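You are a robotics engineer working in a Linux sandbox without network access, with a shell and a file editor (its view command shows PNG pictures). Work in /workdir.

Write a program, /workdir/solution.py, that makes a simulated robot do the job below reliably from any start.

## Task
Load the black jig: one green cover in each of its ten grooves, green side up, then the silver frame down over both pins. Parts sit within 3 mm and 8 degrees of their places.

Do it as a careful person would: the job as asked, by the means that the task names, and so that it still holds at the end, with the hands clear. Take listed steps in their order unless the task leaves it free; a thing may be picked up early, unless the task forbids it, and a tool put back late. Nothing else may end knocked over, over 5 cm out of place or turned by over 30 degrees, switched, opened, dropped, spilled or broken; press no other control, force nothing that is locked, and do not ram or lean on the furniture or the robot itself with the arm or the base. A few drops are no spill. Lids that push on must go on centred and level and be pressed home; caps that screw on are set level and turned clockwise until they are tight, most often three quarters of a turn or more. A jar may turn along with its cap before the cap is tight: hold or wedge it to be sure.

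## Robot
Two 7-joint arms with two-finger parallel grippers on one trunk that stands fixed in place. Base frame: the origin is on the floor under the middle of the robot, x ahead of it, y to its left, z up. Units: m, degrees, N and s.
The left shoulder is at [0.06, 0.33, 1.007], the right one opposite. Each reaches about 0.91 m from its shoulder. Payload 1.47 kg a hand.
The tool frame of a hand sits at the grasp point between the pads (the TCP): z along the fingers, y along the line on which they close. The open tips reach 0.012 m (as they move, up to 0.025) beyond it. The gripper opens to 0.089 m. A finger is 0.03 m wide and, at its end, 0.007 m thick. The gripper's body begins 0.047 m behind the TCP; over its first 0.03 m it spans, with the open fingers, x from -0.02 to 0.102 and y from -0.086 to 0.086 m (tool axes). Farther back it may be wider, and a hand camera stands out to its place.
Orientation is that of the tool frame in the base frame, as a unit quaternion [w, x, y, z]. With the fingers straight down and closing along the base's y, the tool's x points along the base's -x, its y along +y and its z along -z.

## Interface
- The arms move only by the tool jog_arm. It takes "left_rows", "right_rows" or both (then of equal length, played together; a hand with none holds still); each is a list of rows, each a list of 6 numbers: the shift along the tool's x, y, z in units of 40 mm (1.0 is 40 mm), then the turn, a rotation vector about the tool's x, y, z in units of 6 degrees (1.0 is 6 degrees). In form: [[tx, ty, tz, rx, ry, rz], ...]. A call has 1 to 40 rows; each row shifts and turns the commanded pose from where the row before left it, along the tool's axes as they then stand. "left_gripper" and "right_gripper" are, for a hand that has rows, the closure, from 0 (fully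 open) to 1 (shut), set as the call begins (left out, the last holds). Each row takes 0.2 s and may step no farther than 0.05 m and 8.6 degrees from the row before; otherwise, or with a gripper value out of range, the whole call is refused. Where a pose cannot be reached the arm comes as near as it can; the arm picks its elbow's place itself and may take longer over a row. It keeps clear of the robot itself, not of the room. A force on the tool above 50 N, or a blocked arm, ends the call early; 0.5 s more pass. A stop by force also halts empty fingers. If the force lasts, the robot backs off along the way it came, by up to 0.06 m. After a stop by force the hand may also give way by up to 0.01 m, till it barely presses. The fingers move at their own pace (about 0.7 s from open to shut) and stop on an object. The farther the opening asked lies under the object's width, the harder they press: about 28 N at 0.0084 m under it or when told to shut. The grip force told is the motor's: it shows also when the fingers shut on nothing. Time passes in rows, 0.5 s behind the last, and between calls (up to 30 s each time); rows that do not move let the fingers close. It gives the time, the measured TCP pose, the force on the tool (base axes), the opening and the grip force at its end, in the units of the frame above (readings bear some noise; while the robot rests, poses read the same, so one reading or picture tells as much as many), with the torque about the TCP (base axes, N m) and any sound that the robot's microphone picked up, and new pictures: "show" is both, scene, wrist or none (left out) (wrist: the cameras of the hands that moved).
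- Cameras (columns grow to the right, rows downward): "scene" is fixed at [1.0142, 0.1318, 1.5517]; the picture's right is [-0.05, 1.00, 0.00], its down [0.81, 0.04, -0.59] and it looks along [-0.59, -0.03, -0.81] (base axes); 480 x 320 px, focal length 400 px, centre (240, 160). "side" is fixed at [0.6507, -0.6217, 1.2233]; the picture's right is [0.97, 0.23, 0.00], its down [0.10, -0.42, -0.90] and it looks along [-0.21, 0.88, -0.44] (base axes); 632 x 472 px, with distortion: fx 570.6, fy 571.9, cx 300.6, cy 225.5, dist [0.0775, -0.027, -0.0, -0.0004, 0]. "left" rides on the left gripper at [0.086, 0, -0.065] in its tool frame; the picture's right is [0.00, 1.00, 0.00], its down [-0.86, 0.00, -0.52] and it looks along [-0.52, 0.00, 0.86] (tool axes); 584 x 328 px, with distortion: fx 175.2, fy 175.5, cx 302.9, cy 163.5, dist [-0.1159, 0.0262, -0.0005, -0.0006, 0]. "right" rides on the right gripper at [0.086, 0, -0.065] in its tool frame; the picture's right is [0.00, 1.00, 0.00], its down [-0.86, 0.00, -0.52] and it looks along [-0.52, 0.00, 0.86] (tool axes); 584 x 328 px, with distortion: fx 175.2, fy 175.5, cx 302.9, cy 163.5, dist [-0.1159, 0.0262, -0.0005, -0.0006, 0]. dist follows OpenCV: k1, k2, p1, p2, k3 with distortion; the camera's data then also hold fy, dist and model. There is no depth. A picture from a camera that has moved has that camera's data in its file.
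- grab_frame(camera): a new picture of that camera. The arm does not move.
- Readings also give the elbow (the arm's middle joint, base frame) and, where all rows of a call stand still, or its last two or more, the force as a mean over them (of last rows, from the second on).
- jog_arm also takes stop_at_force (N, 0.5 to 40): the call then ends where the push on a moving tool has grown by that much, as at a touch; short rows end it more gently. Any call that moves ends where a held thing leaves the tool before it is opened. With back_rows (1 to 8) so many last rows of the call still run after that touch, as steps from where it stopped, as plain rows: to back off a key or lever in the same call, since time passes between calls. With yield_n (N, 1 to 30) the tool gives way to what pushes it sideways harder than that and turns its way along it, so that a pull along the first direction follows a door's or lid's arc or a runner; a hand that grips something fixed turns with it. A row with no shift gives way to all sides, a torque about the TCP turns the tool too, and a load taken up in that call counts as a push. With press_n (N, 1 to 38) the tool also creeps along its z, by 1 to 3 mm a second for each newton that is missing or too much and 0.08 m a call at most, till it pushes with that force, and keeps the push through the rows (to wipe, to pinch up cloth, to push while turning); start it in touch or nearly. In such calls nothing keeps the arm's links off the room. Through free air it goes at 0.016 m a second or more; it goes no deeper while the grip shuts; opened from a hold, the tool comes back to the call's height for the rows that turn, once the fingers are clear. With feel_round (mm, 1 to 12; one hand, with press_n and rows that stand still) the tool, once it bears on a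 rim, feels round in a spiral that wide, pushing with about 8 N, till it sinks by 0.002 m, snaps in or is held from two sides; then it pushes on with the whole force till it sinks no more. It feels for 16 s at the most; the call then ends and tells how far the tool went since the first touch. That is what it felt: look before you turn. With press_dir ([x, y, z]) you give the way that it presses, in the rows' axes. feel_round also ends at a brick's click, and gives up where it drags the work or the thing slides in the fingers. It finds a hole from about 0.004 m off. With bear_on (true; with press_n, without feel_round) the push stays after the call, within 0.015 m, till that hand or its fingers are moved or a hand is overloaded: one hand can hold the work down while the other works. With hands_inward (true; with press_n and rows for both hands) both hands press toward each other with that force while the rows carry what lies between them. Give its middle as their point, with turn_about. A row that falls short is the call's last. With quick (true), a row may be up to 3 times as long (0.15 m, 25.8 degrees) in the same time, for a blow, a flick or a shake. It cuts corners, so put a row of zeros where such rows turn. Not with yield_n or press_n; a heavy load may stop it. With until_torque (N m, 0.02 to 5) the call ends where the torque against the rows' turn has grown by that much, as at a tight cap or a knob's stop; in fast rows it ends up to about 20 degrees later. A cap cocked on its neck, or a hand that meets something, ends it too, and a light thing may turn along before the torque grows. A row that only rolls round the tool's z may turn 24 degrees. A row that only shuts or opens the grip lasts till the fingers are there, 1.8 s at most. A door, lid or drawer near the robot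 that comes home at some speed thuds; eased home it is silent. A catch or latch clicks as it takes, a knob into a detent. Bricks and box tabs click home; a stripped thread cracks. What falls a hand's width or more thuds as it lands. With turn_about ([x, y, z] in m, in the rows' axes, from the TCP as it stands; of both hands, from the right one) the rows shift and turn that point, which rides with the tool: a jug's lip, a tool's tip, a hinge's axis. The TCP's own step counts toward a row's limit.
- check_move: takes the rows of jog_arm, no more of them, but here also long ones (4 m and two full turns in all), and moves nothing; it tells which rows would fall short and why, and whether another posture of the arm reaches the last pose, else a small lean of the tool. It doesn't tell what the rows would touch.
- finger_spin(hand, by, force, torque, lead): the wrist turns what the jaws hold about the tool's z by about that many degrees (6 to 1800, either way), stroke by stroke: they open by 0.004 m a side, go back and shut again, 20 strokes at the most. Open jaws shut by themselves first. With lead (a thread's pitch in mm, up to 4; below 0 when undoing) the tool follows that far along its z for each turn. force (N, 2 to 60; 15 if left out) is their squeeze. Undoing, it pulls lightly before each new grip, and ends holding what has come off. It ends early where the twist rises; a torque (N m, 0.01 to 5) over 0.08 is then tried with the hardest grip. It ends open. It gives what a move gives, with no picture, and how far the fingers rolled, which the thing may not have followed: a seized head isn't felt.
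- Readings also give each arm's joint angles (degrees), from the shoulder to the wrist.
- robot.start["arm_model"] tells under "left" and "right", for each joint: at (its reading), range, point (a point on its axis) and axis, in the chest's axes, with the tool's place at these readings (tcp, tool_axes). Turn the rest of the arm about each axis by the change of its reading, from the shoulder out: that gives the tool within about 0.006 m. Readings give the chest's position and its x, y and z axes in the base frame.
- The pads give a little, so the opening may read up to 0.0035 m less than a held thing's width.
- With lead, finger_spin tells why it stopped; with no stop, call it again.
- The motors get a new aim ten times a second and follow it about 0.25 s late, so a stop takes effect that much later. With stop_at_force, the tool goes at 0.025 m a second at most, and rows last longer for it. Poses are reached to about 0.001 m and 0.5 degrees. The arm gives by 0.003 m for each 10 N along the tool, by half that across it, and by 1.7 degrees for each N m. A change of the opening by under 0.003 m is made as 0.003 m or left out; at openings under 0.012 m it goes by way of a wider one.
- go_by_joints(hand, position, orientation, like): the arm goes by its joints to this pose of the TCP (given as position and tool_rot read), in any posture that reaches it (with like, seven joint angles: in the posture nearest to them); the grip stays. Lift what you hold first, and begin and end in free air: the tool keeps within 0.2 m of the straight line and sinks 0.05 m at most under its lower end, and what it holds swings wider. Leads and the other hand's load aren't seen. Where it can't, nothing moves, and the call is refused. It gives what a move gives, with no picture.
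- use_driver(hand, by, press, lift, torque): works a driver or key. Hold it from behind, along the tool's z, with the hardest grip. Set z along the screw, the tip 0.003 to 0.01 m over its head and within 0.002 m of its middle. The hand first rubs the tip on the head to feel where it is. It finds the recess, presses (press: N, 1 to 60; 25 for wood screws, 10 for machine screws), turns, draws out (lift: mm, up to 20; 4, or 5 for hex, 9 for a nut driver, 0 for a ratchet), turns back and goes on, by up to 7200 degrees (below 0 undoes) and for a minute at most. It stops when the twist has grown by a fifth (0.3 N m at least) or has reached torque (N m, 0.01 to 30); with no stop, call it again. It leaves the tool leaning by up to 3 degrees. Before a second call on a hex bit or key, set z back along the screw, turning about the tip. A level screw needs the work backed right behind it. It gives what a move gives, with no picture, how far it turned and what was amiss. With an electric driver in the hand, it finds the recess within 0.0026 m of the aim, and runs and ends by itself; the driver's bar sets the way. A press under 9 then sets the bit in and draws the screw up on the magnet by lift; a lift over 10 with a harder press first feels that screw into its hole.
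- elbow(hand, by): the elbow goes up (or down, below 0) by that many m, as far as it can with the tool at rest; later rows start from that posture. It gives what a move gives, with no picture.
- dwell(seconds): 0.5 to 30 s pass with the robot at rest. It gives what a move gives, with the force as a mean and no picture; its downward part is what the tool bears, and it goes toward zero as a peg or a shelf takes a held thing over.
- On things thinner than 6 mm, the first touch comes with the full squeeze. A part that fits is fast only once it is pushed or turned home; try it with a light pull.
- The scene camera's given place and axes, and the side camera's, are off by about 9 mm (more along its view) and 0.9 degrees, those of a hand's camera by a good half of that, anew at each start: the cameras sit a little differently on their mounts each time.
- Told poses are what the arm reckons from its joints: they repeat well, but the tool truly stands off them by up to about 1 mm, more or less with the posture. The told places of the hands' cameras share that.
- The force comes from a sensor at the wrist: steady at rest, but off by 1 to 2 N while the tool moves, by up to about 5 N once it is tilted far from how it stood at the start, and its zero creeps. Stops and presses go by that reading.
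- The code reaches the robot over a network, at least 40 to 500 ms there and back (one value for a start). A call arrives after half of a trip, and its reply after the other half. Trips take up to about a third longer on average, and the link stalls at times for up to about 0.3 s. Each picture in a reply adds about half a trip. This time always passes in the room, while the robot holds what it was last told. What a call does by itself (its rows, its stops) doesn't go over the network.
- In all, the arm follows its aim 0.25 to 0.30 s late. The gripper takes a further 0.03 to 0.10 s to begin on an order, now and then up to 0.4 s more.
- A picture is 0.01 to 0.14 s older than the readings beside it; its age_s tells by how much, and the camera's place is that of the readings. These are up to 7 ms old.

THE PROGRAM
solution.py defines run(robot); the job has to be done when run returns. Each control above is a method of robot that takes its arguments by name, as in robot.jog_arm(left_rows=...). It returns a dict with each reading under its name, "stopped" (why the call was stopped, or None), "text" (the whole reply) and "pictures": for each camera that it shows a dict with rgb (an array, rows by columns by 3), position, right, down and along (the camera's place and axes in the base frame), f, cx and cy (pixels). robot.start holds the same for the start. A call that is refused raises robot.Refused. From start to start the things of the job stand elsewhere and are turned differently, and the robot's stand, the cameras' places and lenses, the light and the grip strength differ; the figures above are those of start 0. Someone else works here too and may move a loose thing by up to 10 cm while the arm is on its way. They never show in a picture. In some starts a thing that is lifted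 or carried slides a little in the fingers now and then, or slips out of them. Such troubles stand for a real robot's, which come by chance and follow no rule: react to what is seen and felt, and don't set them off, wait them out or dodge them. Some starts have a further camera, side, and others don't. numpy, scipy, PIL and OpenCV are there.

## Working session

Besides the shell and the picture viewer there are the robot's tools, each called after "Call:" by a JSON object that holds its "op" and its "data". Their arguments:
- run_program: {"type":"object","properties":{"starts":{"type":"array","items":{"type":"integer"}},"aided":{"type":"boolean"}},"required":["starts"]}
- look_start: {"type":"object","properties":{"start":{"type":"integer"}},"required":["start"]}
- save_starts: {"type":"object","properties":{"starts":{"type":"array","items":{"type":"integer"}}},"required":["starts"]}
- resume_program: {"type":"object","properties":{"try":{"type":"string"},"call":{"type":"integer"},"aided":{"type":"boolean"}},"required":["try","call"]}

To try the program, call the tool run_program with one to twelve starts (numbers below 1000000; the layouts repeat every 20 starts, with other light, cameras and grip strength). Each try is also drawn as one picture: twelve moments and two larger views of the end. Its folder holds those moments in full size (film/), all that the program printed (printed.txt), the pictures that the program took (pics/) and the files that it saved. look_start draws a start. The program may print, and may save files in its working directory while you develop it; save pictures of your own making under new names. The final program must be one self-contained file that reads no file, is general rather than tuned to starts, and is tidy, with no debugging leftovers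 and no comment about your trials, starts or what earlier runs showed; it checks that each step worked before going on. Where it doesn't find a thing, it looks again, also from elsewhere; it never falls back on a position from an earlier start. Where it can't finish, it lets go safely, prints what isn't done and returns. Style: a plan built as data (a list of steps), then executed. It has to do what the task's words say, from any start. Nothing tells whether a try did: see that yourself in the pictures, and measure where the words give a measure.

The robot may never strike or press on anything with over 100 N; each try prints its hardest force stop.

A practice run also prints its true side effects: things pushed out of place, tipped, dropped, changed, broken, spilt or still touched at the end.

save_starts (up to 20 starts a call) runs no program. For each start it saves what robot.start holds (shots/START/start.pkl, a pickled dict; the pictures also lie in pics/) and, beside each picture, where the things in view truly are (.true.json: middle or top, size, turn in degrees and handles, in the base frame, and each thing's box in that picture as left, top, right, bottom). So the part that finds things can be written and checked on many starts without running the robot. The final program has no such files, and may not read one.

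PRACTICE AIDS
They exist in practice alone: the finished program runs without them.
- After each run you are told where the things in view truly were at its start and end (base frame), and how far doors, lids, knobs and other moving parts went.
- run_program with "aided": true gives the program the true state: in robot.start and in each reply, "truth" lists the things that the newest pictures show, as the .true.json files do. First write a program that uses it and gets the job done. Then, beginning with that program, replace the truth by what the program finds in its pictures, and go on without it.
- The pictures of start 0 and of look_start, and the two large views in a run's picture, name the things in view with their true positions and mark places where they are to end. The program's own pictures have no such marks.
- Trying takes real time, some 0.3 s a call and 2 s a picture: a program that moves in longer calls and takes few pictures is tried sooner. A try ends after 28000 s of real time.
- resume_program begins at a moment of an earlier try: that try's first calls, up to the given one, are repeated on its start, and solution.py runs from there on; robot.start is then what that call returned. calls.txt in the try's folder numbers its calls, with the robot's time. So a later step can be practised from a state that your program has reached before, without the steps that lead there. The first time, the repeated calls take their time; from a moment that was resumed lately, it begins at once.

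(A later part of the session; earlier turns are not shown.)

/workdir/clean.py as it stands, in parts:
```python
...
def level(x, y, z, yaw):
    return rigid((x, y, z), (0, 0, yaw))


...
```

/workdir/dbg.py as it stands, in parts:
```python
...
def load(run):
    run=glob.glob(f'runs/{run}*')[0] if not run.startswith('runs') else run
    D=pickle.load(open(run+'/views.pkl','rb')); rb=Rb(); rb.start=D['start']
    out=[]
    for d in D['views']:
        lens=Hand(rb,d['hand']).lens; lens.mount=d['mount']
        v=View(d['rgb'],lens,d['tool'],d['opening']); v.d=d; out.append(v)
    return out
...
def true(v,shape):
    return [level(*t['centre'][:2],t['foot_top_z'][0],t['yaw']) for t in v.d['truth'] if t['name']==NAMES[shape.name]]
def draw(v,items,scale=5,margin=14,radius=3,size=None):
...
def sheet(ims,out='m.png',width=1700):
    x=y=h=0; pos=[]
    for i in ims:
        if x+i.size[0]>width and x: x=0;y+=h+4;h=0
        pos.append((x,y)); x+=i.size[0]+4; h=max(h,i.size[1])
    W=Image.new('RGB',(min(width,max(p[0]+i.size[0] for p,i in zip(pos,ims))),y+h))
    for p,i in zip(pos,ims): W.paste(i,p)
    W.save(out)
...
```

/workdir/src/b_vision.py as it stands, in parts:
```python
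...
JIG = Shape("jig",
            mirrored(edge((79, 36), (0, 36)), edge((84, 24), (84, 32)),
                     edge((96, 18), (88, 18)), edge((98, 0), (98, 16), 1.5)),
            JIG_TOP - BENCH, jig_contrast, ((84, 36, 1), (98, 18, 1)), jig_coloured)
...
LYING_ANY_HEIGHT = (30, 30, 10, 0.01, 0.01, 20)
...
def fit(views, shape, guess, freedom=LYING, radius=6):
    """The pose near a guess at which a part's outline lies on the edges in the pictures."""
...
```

Call:
{"op": "run_program", "data": {"starts": [2,1,14,8], "aided": true}}

```text
start 2: the program ran to its end; ended at 572 s after 307 calls; force stops 0; side effects: none; picture: runs/009_start2/film.png
truly, at the start (base frame, m): black grooved jig middle [0.65, 0.08, 0.777], turned -90.0 degrees; green cover middle [0.51, 0.171, 0.774], turned 5.0 degrees; green cover middle [0.512, 0.131, 0.774], turned 7.0 degrees; green cover middle [0.515, 0.091, 0.774], turned 7.0 degrees; green cover middle [0.52, 0.05, 0.774], turned 5.0 degrees; green cover middle [0.523, 0.01, 0.774], turned 3.0 degrees; green cover middle [0.527, -0.03, 0.774], turned 5.0 degrees; green cover middle [0.53, -0.07, 0.774], turned 8.0 degrees; green cover middle [0.533, -0.109, 0.774], turned 5.0 degrees; green cover middle [0.537, -0.149, 0.774], turned 3.0 degrees; green cover middle [0.541, -0.189, 0.774], turned 3.0 degrees; hold-down frame middle [0.674, -0.18, 0.764], turned -60.0 degrees; ribbed cover rest middle [0.525, -0.01, 0.766], turned -85.0 degrees; press lever middle [0.859, -0.17, 1.078], turned to -0.0 degrees (shut 0.0, open 80.0)
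truly, at the end (base frame, m): black grooved jig middle [0.65, 0.08, 0.777], turned -90.0 degrees; green cover middle [0.651, 0.147, 0.776], turned 0.0 degrees; green cover middle [0.649, 0.131, 0.776], turned 0.0 degrees; green cover middle [0.65, 0.117, 0.776], turned 0.0 degrees; green cover middle [0.65, 0.102, 0.776], turned 0.0 degrees; green cover middle [0.65, 0.087, 0.776], turned 0.0 degrees; green cover middle [0.651, 0.073, 0.776], turned -1.0 degrees; green cover middle [0.65, 0.058, 0.776], turned -1.0 degrees; green cover middle [0.65, 0.043, 0.776], turned 0.0 degrees; green cover middle [0.65, 0.028, 0.776], turned -1.0 degrees; green cover middle [0.65, 0.013, 0.776], turned 0.0 degrees; hold-down frame middle [0.649, 0.08, 0.782], turned 90.0 degrees
truly, parts that move: press lever turns from 0 (shut) to 80 (open) degrees: -0 at the start, -0 to -0 on the way, -0 at the end; roller wheel turns from 0 (shut) to 360 (open) degrees: 0.4 at the start, 0.4 to 0.4 on the way, 0.4 at the end; press ram slides from 0 (shut) to 28 (open) mm: 0 at the start, 0 to 0 on the way, 0 at the end; clear key slides from 0 (shut) to 2 (open) mm: -0 at the start, -0 to -0 on the way, -0 at the end; plus-one key slides from 0 (shut) to 2 (open) mm: -0 at the start, -0 to -0 on the way, -0 at the end
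seat cover 10: a cover is astray
Done: ten covers are seated and the frame is down over both pins.

start 1: the program ran to its end; ended at 728 s after 374 calls; force stops 0; side effects: none; picture: runs/009_start1/film.png
truly, at the start (base frame, m): black grooved jig middle [0.62, 0.224, 0.777], turned 177.0 degrees; green cover middle [0.59, 0.139, 0.774], turned -3.0 degrees; green cover middle [0.586, 0.099, 0.774], turned -1.0 degrees; green cover middle [0.584, 0.059, 0.774], turned -1.0 degrees; green cover middle [0.582, 0.018, 0.774], turned -3.0 degrees; green cover middle [0.579, -0.022, 0.774], turned -6.0 degrees; green cover middle [0.578, -0.062, 0.774], turned -3.0 degrees; green cover middle [0.575, -0.102, 0.774], turned -1.0 degrees; green cover middle [0.573, -0.141, 0.774], turned -4.0 degrees; green cover middle [0.571, -0.181, 0.774], turned -5.0 degrees; green cover middle [0.569, -0.222, 0.774], turned -6.0 degrees; hold-down frame middle [0.722, -0.165, 0.764], turned -63.0 degrees; ribbed cover rest middle [0.579, -0.041, 0.766], turned -94.0 degrees
truly, at the end (base frame, m): black grooved jig middle [0.62, 0.224, 0.777], turned 177.0 degrees; green cover middle [0.687, 0.221, 0.776], turned -94.0 degrees; green cover middle [0.672, 0.221, 0.776], turned -94.0 degrees; green cover middle [0.657, 0.222, 0.776], turned -94.0 degrees; green cover middle [0.642, 0.222, 0.776], turned -93.0 degrees; green cover middle [0.627, 0.225, 0.776], turned -94.0 degrees; green cover middle [0.613, 0.224, 0.776], turned -93.0 degrees; green cover middle [0.598, 0.225, 0.776], turned -93.0 degrees; green cover middle [0.583, 0.227, 0.776], turned -93.0 degrees; green cover middle [0.569, 0.227, 0.776], turned -93.0 degrees; green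 cover middle [0.553, 0.228, 0.776], turned 86.0 degrees; hold-down frame middle [0.62, 0.225, 0.782], turned -3.0 degrees
truly, parts that move: roller wheel turns from 0 (shut) to 360 (open) degrees: 0.4 at the start, 0.4 to 0.4 on the way, 0.4 at the end; press ram slides from 0 (shut) to 28 (open) mm: 0 at the start, 0 to 0 on the way, 0 at the end; press lever turns from 0 (shut) to 80 (open) degrees: -0 at the start, -0 to -0 on the way, -0 at the end; clear key slides from 0 (shut) to 2 (open) mm: -0 at the start, -0 to -0 on the way, -0 at the end
calibrate the left hand: the left camera's pictures of the jig do not agree
calibrate the left hand: the left camera's pictures of the jig do not agree
calibrate the left hand: the left camera's pictures of the jig do not agree
seat cover 10: a cover is astray
Done: ten covers are seated and the frame is down over both pins.

start 14: the program ran to its end; ended at 687 s after 318 calls; force stops 0; side effects: none; picture: runs/009_start14/film.png
truly, at the start (base frame, m): black grooved jig middle [0.75, 0.18, 0.777], turned -90.0 degrees; green cover middle [0.604, 0.304, 0.774], turned 0.0 degrees; green cover middle [0.602, 0.265, 0.774], turned 2.0 degrees; green cover middle [0.602, 0.225, 0.774], turned 3.0 degrees; green cover middle [0.603, 0.183, 0.774], turned 0.0 degrees; green cover middle [0.602, 0.143, 0.774], turned -2.0 degrees; green cover middle [0.604, 0.103, 0.774], turned 0.0 degrees; green cover middle [0.603, 0.063, 0.774], turned 3.0 degrees; green cover middle [0.603, 0.024, 0.774], turned 0.0 degrees; green cover middle [0.603, -0.016, 0.774], turned -2.0 degrees; green cover middle [0.604, -0.057, 0.774], turned -2.0 degrees; hold-down frame middle [0.773, -0.082, 0.764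], turned -90.0 degrees; ribbed cover rest middle [0.603, 0.124, 0.766], turned -90.0 degrees; press lever middle [0.959, -0.07, 1.078], turned to -0.0 degrees (shut 0.0, open 80.0)
truly, at the end (base frame, m): black grooved jig middle [0.75, 0.18, 0.777], turned -90.0 degrees; green cover middle [0.751, 0.246, 0.776], turned 0.0 degrees; green cover middle [0.75, 0.232, 0.776], turned -1.0 degrees; green cover middle [0.75, 0.217, 0.776], turned 1.0 degrees; green cover middle [0.75, 0.203, 0.776], turned 0.0 degrees; green cover middle [0.75, 0.187, 0.776], turned 0.0 degrees; green cover middle [0.75, 0.172, 0.776], turned 0.0 degrees; green cover middle [0.75, 0.158, 0.776], turned 0.0 degrees; green cover middle [0.75, 0.143, 0.776], turned 0.0 degrees; green cover middle [0.751, 0.128, 0.776], turned 0.0 degrees; green cover middle [0.751, 0.113, 0.776], turned 0.0 degrees; hold-down frame middle [0.75, 0.179, 0.782], turned -90.0 degrees
truly, parts that move: press lever turns from 0 (shut) to 80 (open) degrees: -0 at the start, -0 to -0 on the way, -0 at the end; roller wheel turns from 0 (shut) to 360 (open) degrees: 0.4 at the start, 0.4 to 0.4 on the way, 0.4 at the end; press ram slides from 0 (shut) to 28 (open) mm: 0 at the start, 0 to 0 on the way, 0 at the end; clear key slides from 0 (shut) to 2 (open) mm: -0 at the start, -0 to -0 on the way, -0 at the end
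seat cover 1: a cover is astray
Done: ten covers are seated and the frame is down over both pins.

start 8: the program ran to its end; ended at 567 s after 338 calls; force stops 0; side effects: none; picture: runs/009_start8/film.png
truly, at the start (base frame, m): black grooved jig middle [0.6, 0.23, 0.777], turned -90.0 degrees; green cover middle [0.492, 0.326, 0.774], turned -1.0 degrees; green cover middle [0.489, 0.286, 0.774], turned 1.0 degrees; green cover middle [0.488, 0.246, 0.774], turned 1.0 degrees; green cover middle [0.488, 0.205, 0.774], turned -2.0 degrees; green cover middle [0.486, 0.165, 0.774], turned -4.0 degrees; green cover middle [0.487, 0.124, 0.774], turned -2.0 degrees; green cover middle [0.485, 0.084, 0.774], turned 1.0 degrees; green cover middle [0.484, 0.046, 0.774], turned -2.0 degrees; green cover middle [0.483, 0.005, 0.774], turned -3.0 degrees; green cover middle [0.483, -0.035, 0.774], turned -4.0 degrees; hold-down frame middle [0.597, 0.016, 0.764], turned -90.0 degrees; plastic cover middle [0.698, 0.48, 0.776], turned -90.0 degrees; plastic cover middle [0.713, 0.48, 0.776], turned -90.0 degrees; plastic cover middle [0.728, 0.48, 0.776], turned -90.0 degrees; plastic cover middle [0.743, 0.48, 0.776], turned -90.0 degrees
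truly, at the end (base frame, m): black grooved jig middle [0.601, 0.23, 0.777], turned -90.0 degrees; green cover middle [0.601, 0.296, 0.776], turned 0.0 degrees; green cover middle [0.601, 0.282, 0.776], turned 0.0 degrees; green cover middle [0.602, 0.267, 0.776], turned 0.0 degrees; green cover middle [0.601, 0.252, 0.776], turned 0.0 degrees; green cover middle [0.601, 0.237, 0.776], turned -1.0 degrees; green cover middle [0.602, 0.222, 0.776], turned 0.0 degrees; green cover middle [0.601, 0.208, 0.776], turned -1.0 degrees; green cover middle [0.601, 0.193, 0.776], turned 0.0 degrees; green cover middle [0.6, 0.179, 0.776], turned 0.0 degrees; green cover middle [0.601, 0.163, 0.776], turned 0.0 degrees; hold-down frame middle [0.601, 0.23, 0.782], turned -91.0 degrees; plastic cover middle [0.698, 0.48, 0.776], turned -90.0 degrees; plastic cover middle [0.713, 0.48, 0.776], turned -90.0 degrees; plastic cover middle [0.699, 0.644, 0.776], turned -94.0 degrees; plastic cover middle [0.728, 0.48, 0.776], turned -90.0 degrees
truly, parts that move: press lever turns from 0 (shut) to 80 (open) degrees: -0 at the start, -0 to -0 on the way, -0 at the end; press ram slides from 0 (shut) to 28 (open) mm: 0 at the start, 0 to 0 on the way, 0 at the end; roller wheel turns from 0 (shut) to 360 (open) degrees: 0.4 at the start, 0.4 to 0.4 on the way, 0.4 at the end; clear key slides from 0 (shut) to 2 (open) mm: -0 at the start, -0 to -0 on the way, -0 at the end; plus-one key slides from 0 (shut) to 2 (open) mm: -0 at the start, -0 to -0 on the way, -0 at the end
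seat cover 1: the jig has been moved
Done: ten covers are seated and the frame is down over both pins.
```

```bash
cd /workdir; cat > tr.sh <<'EOF'
#!/bin/bash
# usage: tr.sh run-prefix [lines before]
for d in runs/$1*; do echo "== $d"; grep -B${2:-4} TROUBLE $d/debug.txt | cut -c1-215; grep -E "CAL|STOP" $d/debug.txt | cut -c1-150; done
EOF
chmod +x tr.sh; ./tr.sh 009 5
```

```text
== runs/009_start1
[101s c43]    fit search jig v 13 [0.6209, 0.2237, 0.7692] 176.1 tilt 0.0 moved [1.76, 0.57, 9.23, 0.0, -0.0, -0.03] s0.41 v1.00 err [0.9, -0.3, 9.2] -0.9 tilt 0
[105s c45] look 14 left look_at [0.624, 0.225, 0.822] yaw 54 lean 14 w 0.0889 F 0.1 [31.8, 28.2, -19.4, 108.3, -6.3, 40.2, 73.8]
[105s c45]    fit search jig v 14 [0.6216, 0.2262, 0.7686] 176.2 tilt 0.0 moved [3.28, -3.95, 8.55, 0.0, -0.0, 0.09] s0.55 v0.55 err [1.6, 2.2, 8.6] -0.8 tilt 0
[109s c47] look 15 left look_at [0.58, 0.205, 0.846] yaw 25 lean 8 w 0.0889 F 0.1 [25.2, 17.4, -10.7, 118.3, -3.2, 38.4, 42.2]
[109s c47]    fit search jig v 15 [0.6178, 0.2251, 0.7685] 176.1 tilt 0.0 moved [0.99, -0.65, 8.47, -0.0, 0.0, -0.09] s0.26 v0.95 err [-2.2, 1.1, 8.5] -0.9 tilt 0
[109s c47] TROUBLE the left camera's pictures of the jig do not agree
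--
[145s c65]    fit search jig v 21 [0.6209, 0.224, 0.7688] 176.1 tilt 0.0 moved [2.12, 0.16, 8.76, 0.0, -0.0, 0.04] s0.43 v1.00 err [0.9, -0.0, 8.8] -0.9 tilt 0
[149s c67] look 22 left look_at [0.622, 0.225, 0.823] yaw 54 lean 14 w 0.0889 F 0.1 [59.8, 38.9, -51.1, 108.1, 23.8, 42.7, 53.7]
[149s c67]    fit search jig v 22 [0.6216, 0.2262, 0.7683] 176.2 tilt 0.0 moved [3.55, -4.1, 8.3, 0.0, -0.0, 0.1] s0.68 v0.55 err [1.6, 2.2, 8.3] -0.8 tilt 0
[153s c69] look 23 left look_at [0.578, 0.205, 0.846] yaw 25 lean 8 w 0.0889 F 0.1 [59.0, 23.7, -46.2, 118.2, 18.2, 39.9, 27.2]
[153s c69]    fit search jig v 23 [0.6179, 0.2251, 0.7684] 176.0 tilt 0.0 moved [1.25, -0.73, 8.37, -0.0, 0.0, -0.03] s0.33 v0.91 err [-2.1, 1.1, 8.4] -1.0 tilt 0
[153s c69] TROUBLE the left camera's pictures of the jig do not agree
--
[189s c87]    fit search jig v 29 [0.6215, 0.2238, 0.7691] 176.1 tilt 0.0 moved [1.77, 0.4, 9.11, 0.0, -0.0, -0.08] s0.39 v1.00 err [1.5, -0.2, 9.1] -0.9 tilt 0
[194s c89] look 30 left look_at [0.621, 0.225, 0.822] yaw 55 lean 14 w 0.0885 F 0.0 [157.3, -34.7, -137.0, 105.8, -47.6, 52.6, 100.0]
[194s c89]    fit search jig v 30 [0.6217, 0.2264, 0.7687] 176.3 tilt 0.0 moved [3.74, -4.17, 8.67, 0.0, -0.0, 0.14] s0.74 v0.55 err [1.7, 2.4, 8.7] -0.7 tilt 0
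[197s c91] look 31 left look_at [0.579, 0.205, 0.846] yaw 24 lean 8 w 0.0885 F 0.0 [141.5, -30.0, -121.8, 116.3, -42.4, 47.9, 68.2]
[197s c91]    fit search jig v 31 [0.6183, 0.2255, 0.7686] 176.0 tilt 0.0 moved [1.06, -1.13, 8.63, -0.0, 0.0, -0.14] s0.31 v0.91 err [-1.7, 1.5, 8.6] -1.0 tilt 0
[197s c91] TROUBLE the left camera's pictures of the jig do not agree
--
[637s c333]    fit follow_jig jig v 81 [0.6223, 0.2238, 0.76] 176.7 tilt 0.0 moved [-2.16, 0.56, 0.0, 0.0, 0.0, -0.38] s0.66 v0.57 err [2.3, -0.2, -0.0] -0.3 tilt 0
[647s c341] look 82 right load_next_groove [0.557, 0.243, 0.834] yaw 87 lean 24 w 0.0171 F 0.2 [19.8, 65.9, 48.6, 61.1, -34.1, 49.0, -29.4]
[647s c341]    fit follow_jig jig v 82 [0.6219, 0.2244, 0.76] 176.6 tilt 0.0 moved [0.49, -0.56, 0.0, 0.0, 0.0, -0.11] s0.60 v0.52 err [1.9, 0.4, -0.0] -0.4 tilt 0
[647s c341]    fit groove_state cover v 82 [0.5534, 0.2286, 0.773] -93.1 tilt 0.0 moved [-0.18, -1.95, 0.0, -0.0, -0.0, 0.27] s0.25 v1.00 err [0.4, 0.6, -0.0] 0.9 tilt 0
[647s c341]    groove 9 astray
[647s c341] TROUBLE a cover is astray
[29s c8] STOP right [0.6559, -0.2081, 0.7876] tip 0.7596 [0.2, -0.1, 0.6] 0.0129 stopped in row 11 (right hand): the force on the tool changed by as m
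[59s c24] CAL frame 6 [6.68, -2.4, -3.27] [-0.16, 0.18, -0.15] misfit 0.21
[80s c31] STOP left [0.5953, 0.3194, 0.7873] tip 0.7593 [-0.2, -0.3, 0.6] 0.0133 stopped in row 13 (left hand): the force on the tool changed by as mu
[124s c53] STOP left [0.5411, 0.2972, 0.7884] tip 0.7604 [-0.2, -0.1, 0.6] 0.0137 stopped in row 11 (left hand): the force on the tool changed by as m
[168s c75] STOP left [0.5408, 0.3068, 0.7879] tip 0.7599 [-0.3, -0.2, 0.0] 0.0133 stopped in row 11 (left hand): the force on the tool changed by as m
[214s c97] STOP left [0.6191, 0.3316, 0.7882] tip 0.7602 [-0.4, -0.4, 0.5] 0.0137 stopped in row 10 (left hand): the force on the tool changed by as m
[243s c113] CAL jig 5 [-4.8, -1.98, 7.41] [0.06, 0.44, -0.38] misfit 0.4
== runs/009_start14
[170s c66]    fit follow_jig jig v 20 [0.7504, 0.1808, 0.76] 90.2 tilt 0.0 moved [-0.64, 0.04, 0.0, 0.0, 0.0, -0.31] s0.65 v0.55 err [0.4, 0.8, 0.0] 0.2 tilt 0
[177s c70] look 21 left load_next_groove [0.77, 0.247, 0.832] yaw -0 lean 12 w 0.0177 F 0.0 [-10.6, 52.2, 27.9, 70.4, -29.8, 52.0, 21.8]
[177s c70]    fit follow_jig jig v 21 [0.7502, 0.1802, 0.76] 90.1 tilt 0.0 moved [-0.56, 0.17, 0.0, 0.0, 0.0, -0.08] s0.70 v0.59 err [0.2, 0.2, 0.0] 0.1 tilt 0
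[177s c70]    fit groove_state cover v 21 [0.7507, 0.2479, 0.773] 179.6 tilt 0.0 moved [-0.64, -1.05, 0.0, 0.0, -0.0, -0.49] s0.58 v1.00 err [-0.3, 1.9, 0.0] -0.4 tilt 0
[177s c70]    groove 9 astray
[177s c70] TROUBLE a cover is astray
[32s c8] STOP right [0.7067, -0.0811, 0.7879] tip 0.7599 [0.2, 0.0, 0.7] 0.0127 stopped in row 12 (right hand): the force on the tool changed by as mu
[68s c24] CAL frame 6 [4.08, 1.53, -5.61] [0.09, 0.16, 0.04] misfit 0.19
[93s c31] STOP left [0.7221, 0.0426, 0.7875] tip 0.7595 [-0.5, 0.3, 0.6] 0.0133 stopped in row 13 (left hand): the force on the tool changed by as muc
[128s c47] CAL jig 6 [-6.56, -0.78, 5.98] [-0.23, -0.34, -0.35] misfit 0.33
== runs/009_start2
[481s c266]    fit follow_jig jig v 58 [0.6493, 0.0813, 0.76] 90.1 tilt 0.0 moved [2.22, 0.45, 0.0, 0.0, -0.0, 0.16] s0.67 v0.50 err [-0.7, 1.3, 0.0] 0.1 tilt 0
[487s c270] look 59 right load_next_groove [0.669, 0.015, 0.832] yaw 0 lean 12 w 0.0176 F 0.1 [12.7, 50.1, 28.0, 73.5, -34.3, 53.9, 48.7]
[487s c270]    fit follow_jig jig v 59 [0.6498, 0.0806, 0.76] 90.1 tilt 0.0 moved [-0.73, -0.46, 0.0, 0.0, -0.0, -0.01] s0.62 v0.57 err [-0.2, 0.6, 0.0] 0.1 tilt 0
[487s c270]    fit groove_state cover v 59 [0.6494, 0.013, 0.773] 179.8 tilt 0.0 moved [0.45, 1.03, 0.0, 0.0, -0.0, -0.26] s0.33 v1.00 err [-0.6, -1.0, 0.0] -0.2 tilt 0
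[487s c270]    groove 0 astray
[487s c270] TROUBLE a cover is astray
[30s c8] STOP right [0.616, -0.227, 0.7876] tip 0.7596 [0.1, -0.3, 0.1] 0.0127 stopped in row 10 (right hand): the force on the tool changed by as muc
[60s c24] CAL frame 6 [-0.41, -3.23, -3.62] [-0.11, -0.2, 0.52] misfit 0.22
[80s c31] STOP left [0.5829, 0.202, 0.788] tip 0.76 [0.6, 0.2, 0.2] 0.0127 stopped in row 9 (left hand): the force on the tool changed by as much as w
[110s c47] CAL jig 6 [-0.22, 2.8, -6.59] [0.29, -0.13, 0.27] misfit 0.27
== runs/009_start8
[142s c65]    fit sight_load cover v 20 [0.5295, 0.2961, 0.8023] 0.2 tilt 0.0 moved [-0.61, -0.35, 0.0, -0.0, 0.0, 0.06] s0.42 v0.75 err [-0.5, 0.1, -0.7] 0.2 tilt 1
[142s c65]    fit follow_jig jig v 20 [0.6, 0.2299, 0.76] 90.0 tilt 0.0 moved [0.06, 0.06, -0.0, -0.0, -0.0, -0.05] s0.80 v1.00 err [-0.0, -0.1, -0.0] -0.0 tilt 0
[147s c68] look 21 left sight_load [0.62, 0.297, 0.807] yaw 0 lean 12 w 0.0133 F 16.6 [-132.1, -32.9, 133.8, 116.6, 41.3, 33.4, -24.5]
[147s c68]    fit sight_load cover v 21 [0.5999, 0.2966, 0.7792] -0.1 tilt 0.2 moved [0.34, 0.06, 0.0, -0.0, 0.0, -0.4] s0.73 v0.75 err [-0.1, -0.4, -0.8] -0.1 tilt 1
[147s c68]    fit follow_jig jig v 21 [0.6006, 0.2251, 0.76] 90.1 tilt 0.0 moved [-4.75, -0.62, -0.0, -0.0, -0.0, 0.14] s0.64 v0.50 err [0.6, -4.9, -0.0] 0.1 tilt 0
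[147s c68] TROUBLE the jig has been moved
[28s c8] STOP right [0.5293, -0.0882, 0.7884] tip 0.7604 [0.7, 0.1, 0.4] 0.0136 stopped in row 11 (right hand): the force on the tool changed by as mu
[56s c24] CAL frame 6 [-5.97, 2.78, 3.98] [-0.26, 0.04, 0.11] misfit 0.24
[76s c31] STOP left [0.559, 0.3772, 0.7879] tip 0.7599 [0.5, -0.3, 0.8] 0.0128 stopped in row 12 (left hand): the force on the tool changed by as much
[104s c47] CAL jig 6 [-3.78, 0.14, 3.52] [0.03, -0.2, 0.24] misfit 0.3
```

```bash
cd /workdir; for s in 1 8; do grep "look .* left" runs/009_start$s/debug.txt | awk '{ $1="";$2="";print}' | sed 's/w 0.* F [0-9.]*//' | cut -c1-130 | awk 'NR<=32 || NR%6==0'; done; python -c "
from dbg import *
V=load('009_start1'); ims=[]
for i in (12,13,15):
    v=V[i]; f=fit([v],JIG,true(v,JIG)[0]@level(0,0,0.008,-0.9),LYING_ANY_HEIGHT); print(f.support); ims.append(draw(v,[(JIG,f.pose)],scale=3))
for r,i in (('009_start8',21),('009_start2',58),('009_start1',81),('009_start14',21)):
    v=load(r)[i]; ims.append(draw(v,[(JIG,true(v,JIG)[0])],scale=3,radius=6))
sheet(ims)
"
```

```text
  look 8 left look_at [0.538, 0.14, 0.95] ya [-0.8, -3.3, 24.5, 131.3, -16.1, 30.8, 36.4]
  look 9 left look_at [0.544, 0.318, 0.823] ya [-13.6, 8.5, 14.1, 140.8, -8.1, 13.3, 7.9]
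  look 10 left look_at [0.552, 0.238, 0.89] yaw -11 lean 26  [-9.6, -0.1, 20.3, 142.2, -0.2, 11.9, 0.0]
  look 11 left look_at [0.591, 0.258, 0.847] yaw -46 lean 8  [-12.3, 18.0, 19.4, 118.4, -1.5, 38.1, -38.8]
  look 12 left look_at [0.623, 0.222, 0.823] yaw -75 lean 14  [-17.7, 29.6, 27.3, 108.4, 0.2, 40.1, -69.7]
  look 13 left look_at [0.597, 0.226, 0.825] yaw -6 lean 20  [11.4, 17.2, -0.6, 128.9, -6.2, 14.0, 10.8]
  look 14 left look_at [0.624, 0.225, 0.822] yaw 54 lean 14  [31.8, 28.2, -19.4, 108.3, -6.3, 40.2, 73.8]
  look 15 left look_at [0.58, 0.205, 0.846] yaw 25 lean 8  [25.2, 17.4, -10.7, 118.3, -3.2, 38.4, 42.2]
  look 16 left look_at [0.458, 0.279, 0.949] yaw -0 lean 24  [22.8, -27.7, -15.5, 154.3, -20.6, 29.8, 23.2]
  look 17 left look_at [0.49, 0.298, 0.824] ya [28.2, 0.2, -24.3, 151.9, -5.6, 9.7, 9.4]
  look 18 left look_at [0.55, 0.237, 0.89] yaw -11 lean 26  [31.3, -0.5, -20.6, 142.5, 0.4, 12.0, -0.7]
  look 19 left look_at [0.588, 0.257, 0.846] yaw -45 lean 8  [23.0, 17.8, -17.4, 118.0, 16.1, 40.0, -50.6]
  look 20 left look_at [0.622, 0.223, 0.823] yaw -76 lean 14  [15.4, 26.7, -9.1, 108.1, 25.4, 42.9, -86.9]
  look 21 left look_at [0.596, 0.227, 0.824] yaw -5 lean 20  [41.7, 19.8, -28.7, 128.6, 22.7, 15.0, -10.3]
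  look 22 left look_at [0.622, 0.225, 0.823] yaw 54 lean 14  [59.8, 38.9, -51.1, 108.1, 23.8, 42.7, 53.7]
  look 23 left look_at [0.578, 0.205, 0.846] yaw 25 lean 8  [59.0, 23.7, -46.2, 118.2, 18.2, 39.9, 27.2]
  look 24 left look_at [0.46, 0.28, 0.95] yaw -0 lean 24  [56.5, -37.9, -46.8, 150.7, -49.7, 42.3, 44.2]
  look 25 left look_at [0.49, 0.307, 0.824] ya [92.4, -9.8, -94.8, 150.0, -37.2, 13.7, 31.2]
  look 26 left look_at [0.55, 0.237, 0.889] yaw -11 lean 26  [99.7, -11.4, -92.2, 140.5, -35.9, 15.5, 26.8]
  look 27 left look_at [0.588, 0.258, 0.846] yaw -46 lean 8  [125.0, -38.8, -112.2, 115.9, -42.1, 48.6, -11.2]
  look 28 left look_at [0.621, 0.223, 0.823] yaw -76 lean 14  [130.2, -53.7, -111.7, 106.1, -47.0, 52.0, -40.0]
  look 29 left look_at [0.597, 0.227, 0.824] yaw -6 lean 20  [141.4, -26.8, -131.5, 125.1, -52.1, 24.0, 43.2]
  look 30 left look_at [0.621, 0.225, 0.822] yaw 55 lean 14  [157.3, -34.7, -137.0, 105.8, -47.6, 52.6, 100.0]
  look 31 left look_at [0.579, 0.205, 0.846] yaw 24 lean 8  [141.5, -30.0, -121.8, 116.3, -42.4, 47.9, 68.2]
  look 32 left look_at [0.599, 0.019, 0.949] ya [162.6, -31.2, -118.6, 101.7, -53.8, 53.4, 66.1]
  look 33 left look_at [0.568, 0.331, 0.824] ya [115.1, -27.4, -117.4, 131.6, -55.6, 26.3, 40.1]
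  look 34 left look_at [0.554, 0.238, 0.889] yaw -11 lean 26  [102.0, -18.4, -94.3, 138.0, -48.5, 20.4, 35.5]
  look 35 left look_at [0.592, 0.258, 0.847] yaw -46 lean 8  [123.1, -43.8, -108.4, 114.4, -47.7, 52.2, -8.2]
  look 36 left look_at [0.625, 0.224, 0.823] yaw -75 lean 14  [129.4, -57.5, -108.9, 104.6, -51.7, 55.1, -37.4]
  look 37 left look_at [0.6, 0.227, 0.824] yaw -6 lean 20  [134.2, -32.5, -123.1, 123.5, -60.8, 28.9, 48.3]
  look 38 left look_at [0.625, 0.226, 0.823] yaw 55 lean 14  [156.3, -35.9, -135.5, 104.7, -48.7, 53.7, 100.5]
  look 39 left look_at [0.582, 0.205, 0.846] yaw 24 lean 8  [141.9, -30.7, -121.9, 115.5, -43.0, 48.5, 68.6]
  look 44 left sight_load [0.689, 0.271, 0.831] yaw -93 lean 12  [18.8, 42.5, -23.8, 82.5, 31.9, 62.2, -108.8]
  look 50 left load_next_groove [0.671, 0.219, 0.832] yaw -93 lean 12  [24.9, 39.1, -23.7, 88.1, 31.4, 58.3, -104.1]
  look 56 left sight_load [0.648, 0.29, 0.83] yaw -94 lean 13  [20.1, 34.7, -24.8, 95.5, 31.7, 57.6, -112.9]
  look 62 left load_next_groove [0.626, 0.222, 0.832] yaw -93 lean 12  [28.9, 31.2, -25.6, 101.1, 31.6, 53.7, -106.0]
  look 68 left sight_load [0.601, 0.293, 0.829] yaw -93 lean 12  [25.4, 26.9, -28.5, 108.6, 31.5, 52.5, -114.3]
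  look 74 left load_next_groove [0.582, 0.224, 0.832] yaw -93 lean 12  [32.1, 23.7, -26.8, 112.4, 30.2, 49.5, -106.4]
  look 85 left look_at [0.623, 0.279, 0.824] yaw -93 lean 18  [25.4, 33.2, -30.9, 101.3, 40.9, 58.8, -119.5]
  look 8 left look_at [0.536, 0.139, 0.949] yaw -1 lean 24  [-56.0, -17.8, 78.7, 131.9, 15.2, 30.3, 13.2]
  look 9 left look_at [0.508, 0.376, 0.823] yaw -0 lean 18  [-119.1, -8.4, 117.0, 146.1, 33.2, 14.1, -32.2]
  look 10 left look_at [0.531, 0.242, 0.89] yaw -10 lean 26  [-109.5, 7.8, 117.2, 145.5, -23.0, 13.0, 17.3]
  look 11 left look_at [0.57, 0.262, 0.847] yaw -46 lean 8  [-121.1, -23.9, 124.3, 121.0, 36.1, 44.4, -65.0]
  look 12 left look_at [0.602, 0.228, 0.823] yaw -76 lean 14  [-136.3, -29.7, 139.1, 111.5, 44.7, 48.7, -99.3]
  look 13 left look_at [0.577, 0.232, 0.824] yaw -5 lean 20  [-109.3, -27.8, 122.9, 129.4, 53.1, 22.6, -32.2]
  look 14 left look_at [0.602, 0.231, 0.822] yaw 54 lean 14  [-104.8, -53.4, 109.1, 110.9, 48.9, 51.3, 38.2]
  look 15 left look_at [0.559, 0.21, 0.847] yaw 24 lean 8  [-97.9, -38.8, 107.2, 120.3, 44.4, 48.4, 9.4]
  look 16 left look_at [0.539, 0.141, 0.95] ya [-62.9, -31.0, 82.8, 129.9, 37.5, 36.1, -2.1]
  look 17 left look_at [0.546, 0.231, 0.824] yaw -0 lean 18  [-101.1, -24.9, 116.9, 134.9, 46.3, 22.0, -20.4]
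  look 19 left pick [0.513, 0.324, 0.831] yaw -1 lean 12  [-110.3, -10.0, 112.9, 141.5, 21.6, 23.8, -15.7]
  look 20 left sight_load [0.55, 0.296, 0.831] ya [-116.3, -19.2, 121.5, 132.7, 31.7, 28.4, -18.4]
  look 21 left sight_load [0.62, 0.297, 0.807] ya [-132.1, -32.9, 133.8, 116.6, 41.3, 33.4, -24.5]
  look 23 left look_at [0.547, 0.229, 0.824] ya [-117.1, -15.9, 132.3, 137.1, 23.8, 15.7, -3.8]
  look 24 left look_at [0.459, 0.281, 0.95] yaw -0 lean 24  [-121.7, 39.4, 131.7, 150.6, -51.7, 43.6, 45.6]
  look 25 left pick [0.513, 0.326, 0.83] yaw -0 lean 12  [-78.0, 18.7, 76.1, 139.9, -38.4, 28.4, 28.3]
  look 26 left sight_load [0.549, 0.296, 0.83] ya [-60.3, 22.6, 63.8, 132.0, -41.5, 31.3, 34.4]
  look 27 left sight_load [0.619, 0.296, 0.807] yaw -0 lean 12  [-45.5, 36.1, 51.8, 115.8, -48.7, 37.0, 36.1]
  look 28 left load_next_groove [0.619, 0.297, 0.833] yaw -0 lean 12  [-47.6, 33.4, 54.8, 115.6, -44.7, 39.2, 33.3]
  look 29 left pick [0.494, 0.285, 0.83] yaw 1 lean 12  [-78.3, 12.3, 81.9, 144.0, -31.7, 25.3, 31.2]
  look 30 left sight_load [0.535, 0.282, 0.83] yaw -0 lean 12  [-59.3, 18.4, 64.0, 135.0, -36.2, 29.2, 32.3]
  look 31 left sight_load [0.603, 0.281, 0.808] yaw -1 lean 12  [-43.8, 32.5, 50.8, 119.4, -46.2, 34.7, 36.7]
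  look 32 left load_next_groove [0.604, 0.282, 0.832] yaw -1 lean 12  [-45.7, 29.7, 53.5, 119.3, -42.6, 36.8, 34.2]
  look 33 left pick [0.493, 0.245, 0.83] yaw 1 lean 12  [-66.5, 9.7, 76.1, 143.3, -27.8, 24.8, 33.5]
  look 34 left sight_load [0.533, 0.267, 0.83] yaw -0 lean 12  [-56.3, 17.8, 62.8, 135.2, -36.0, 28.7, 34.3]
  look 35 left sight_load [0.604, 0.267, 0.808] yaw 1 lean 12  [-41.1, 32.4, 49.7, 119.0, -46.1, 34.7, 39.8]
  look 36 left load_next_groove [0.604, 0.267, 0.832] ya [-43.2, 29.5, 52.7, 118.8, -42.4, 36.9, 36.8]
  look 37 left pick [0.493, 0.205, 0.831] yaw -2 lean 12  [-56.3, 11.9, 71.1, 141.0, -31.6, 26.3, 39.0]
  look 38 left sight_load [0.533, 0.252, 0.83] ya [-52.2, 17.2, 60.6, 134.9, -35.2, 28.4, 36.0]
  look 39 left sight_load [0.605, 0.252, 0.809] yaw 1 lean 12  [-37.8, 32.0, 48.2, 118.1, -45.1, 35.1, 40.6]
  look 40 left load_next_groove [0.605, 0.253, 0.832] yaw 1 lean 12  [-40.9, 29.9, 52.2, 118.1, -43.0, 37.7, 38.9]
  look 41 left pick [0.49, 0.165, 0.831] yaw -3 lean 12  [-46.1, 14.1, 66.6, 138.1, -35.0, 28.9, 45.9]
  look 45 left pick [0.491, 0.124, 0.831] yaw -1 lean 12  [-34.7, 17.2, 60.9, 133.7, -39.1, 32.2, 55.5]
  look 51 left sight_load [0.604, 0.208, 0.808] yaw -0 lean 12  [-32.3, 33.5, 48.1, 116.1, -47.0, 36.7, 45.6]
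  look 57 left pick [0.488, 0.006, 0.831] yaw -3 lean 12  [-11.0, 28.7, 53.0, 118.8, -46.2, 42.0, 67.8]
  look 63 left sight_load [0.62, 0.164, 0.809] ya [-24.4, 37.2, 46.0, 109.5, -47.5, 39.8, 49.1]
  look 70 left look_at [0.546, 0.231, 0.824] yaw -0 lean 18  [-40.7, 16.7, 50.2, 135.2, -44.5, 21.2, 46.0]
0.7222222222222222
0.44642857142857145
0.043478260869565216
```

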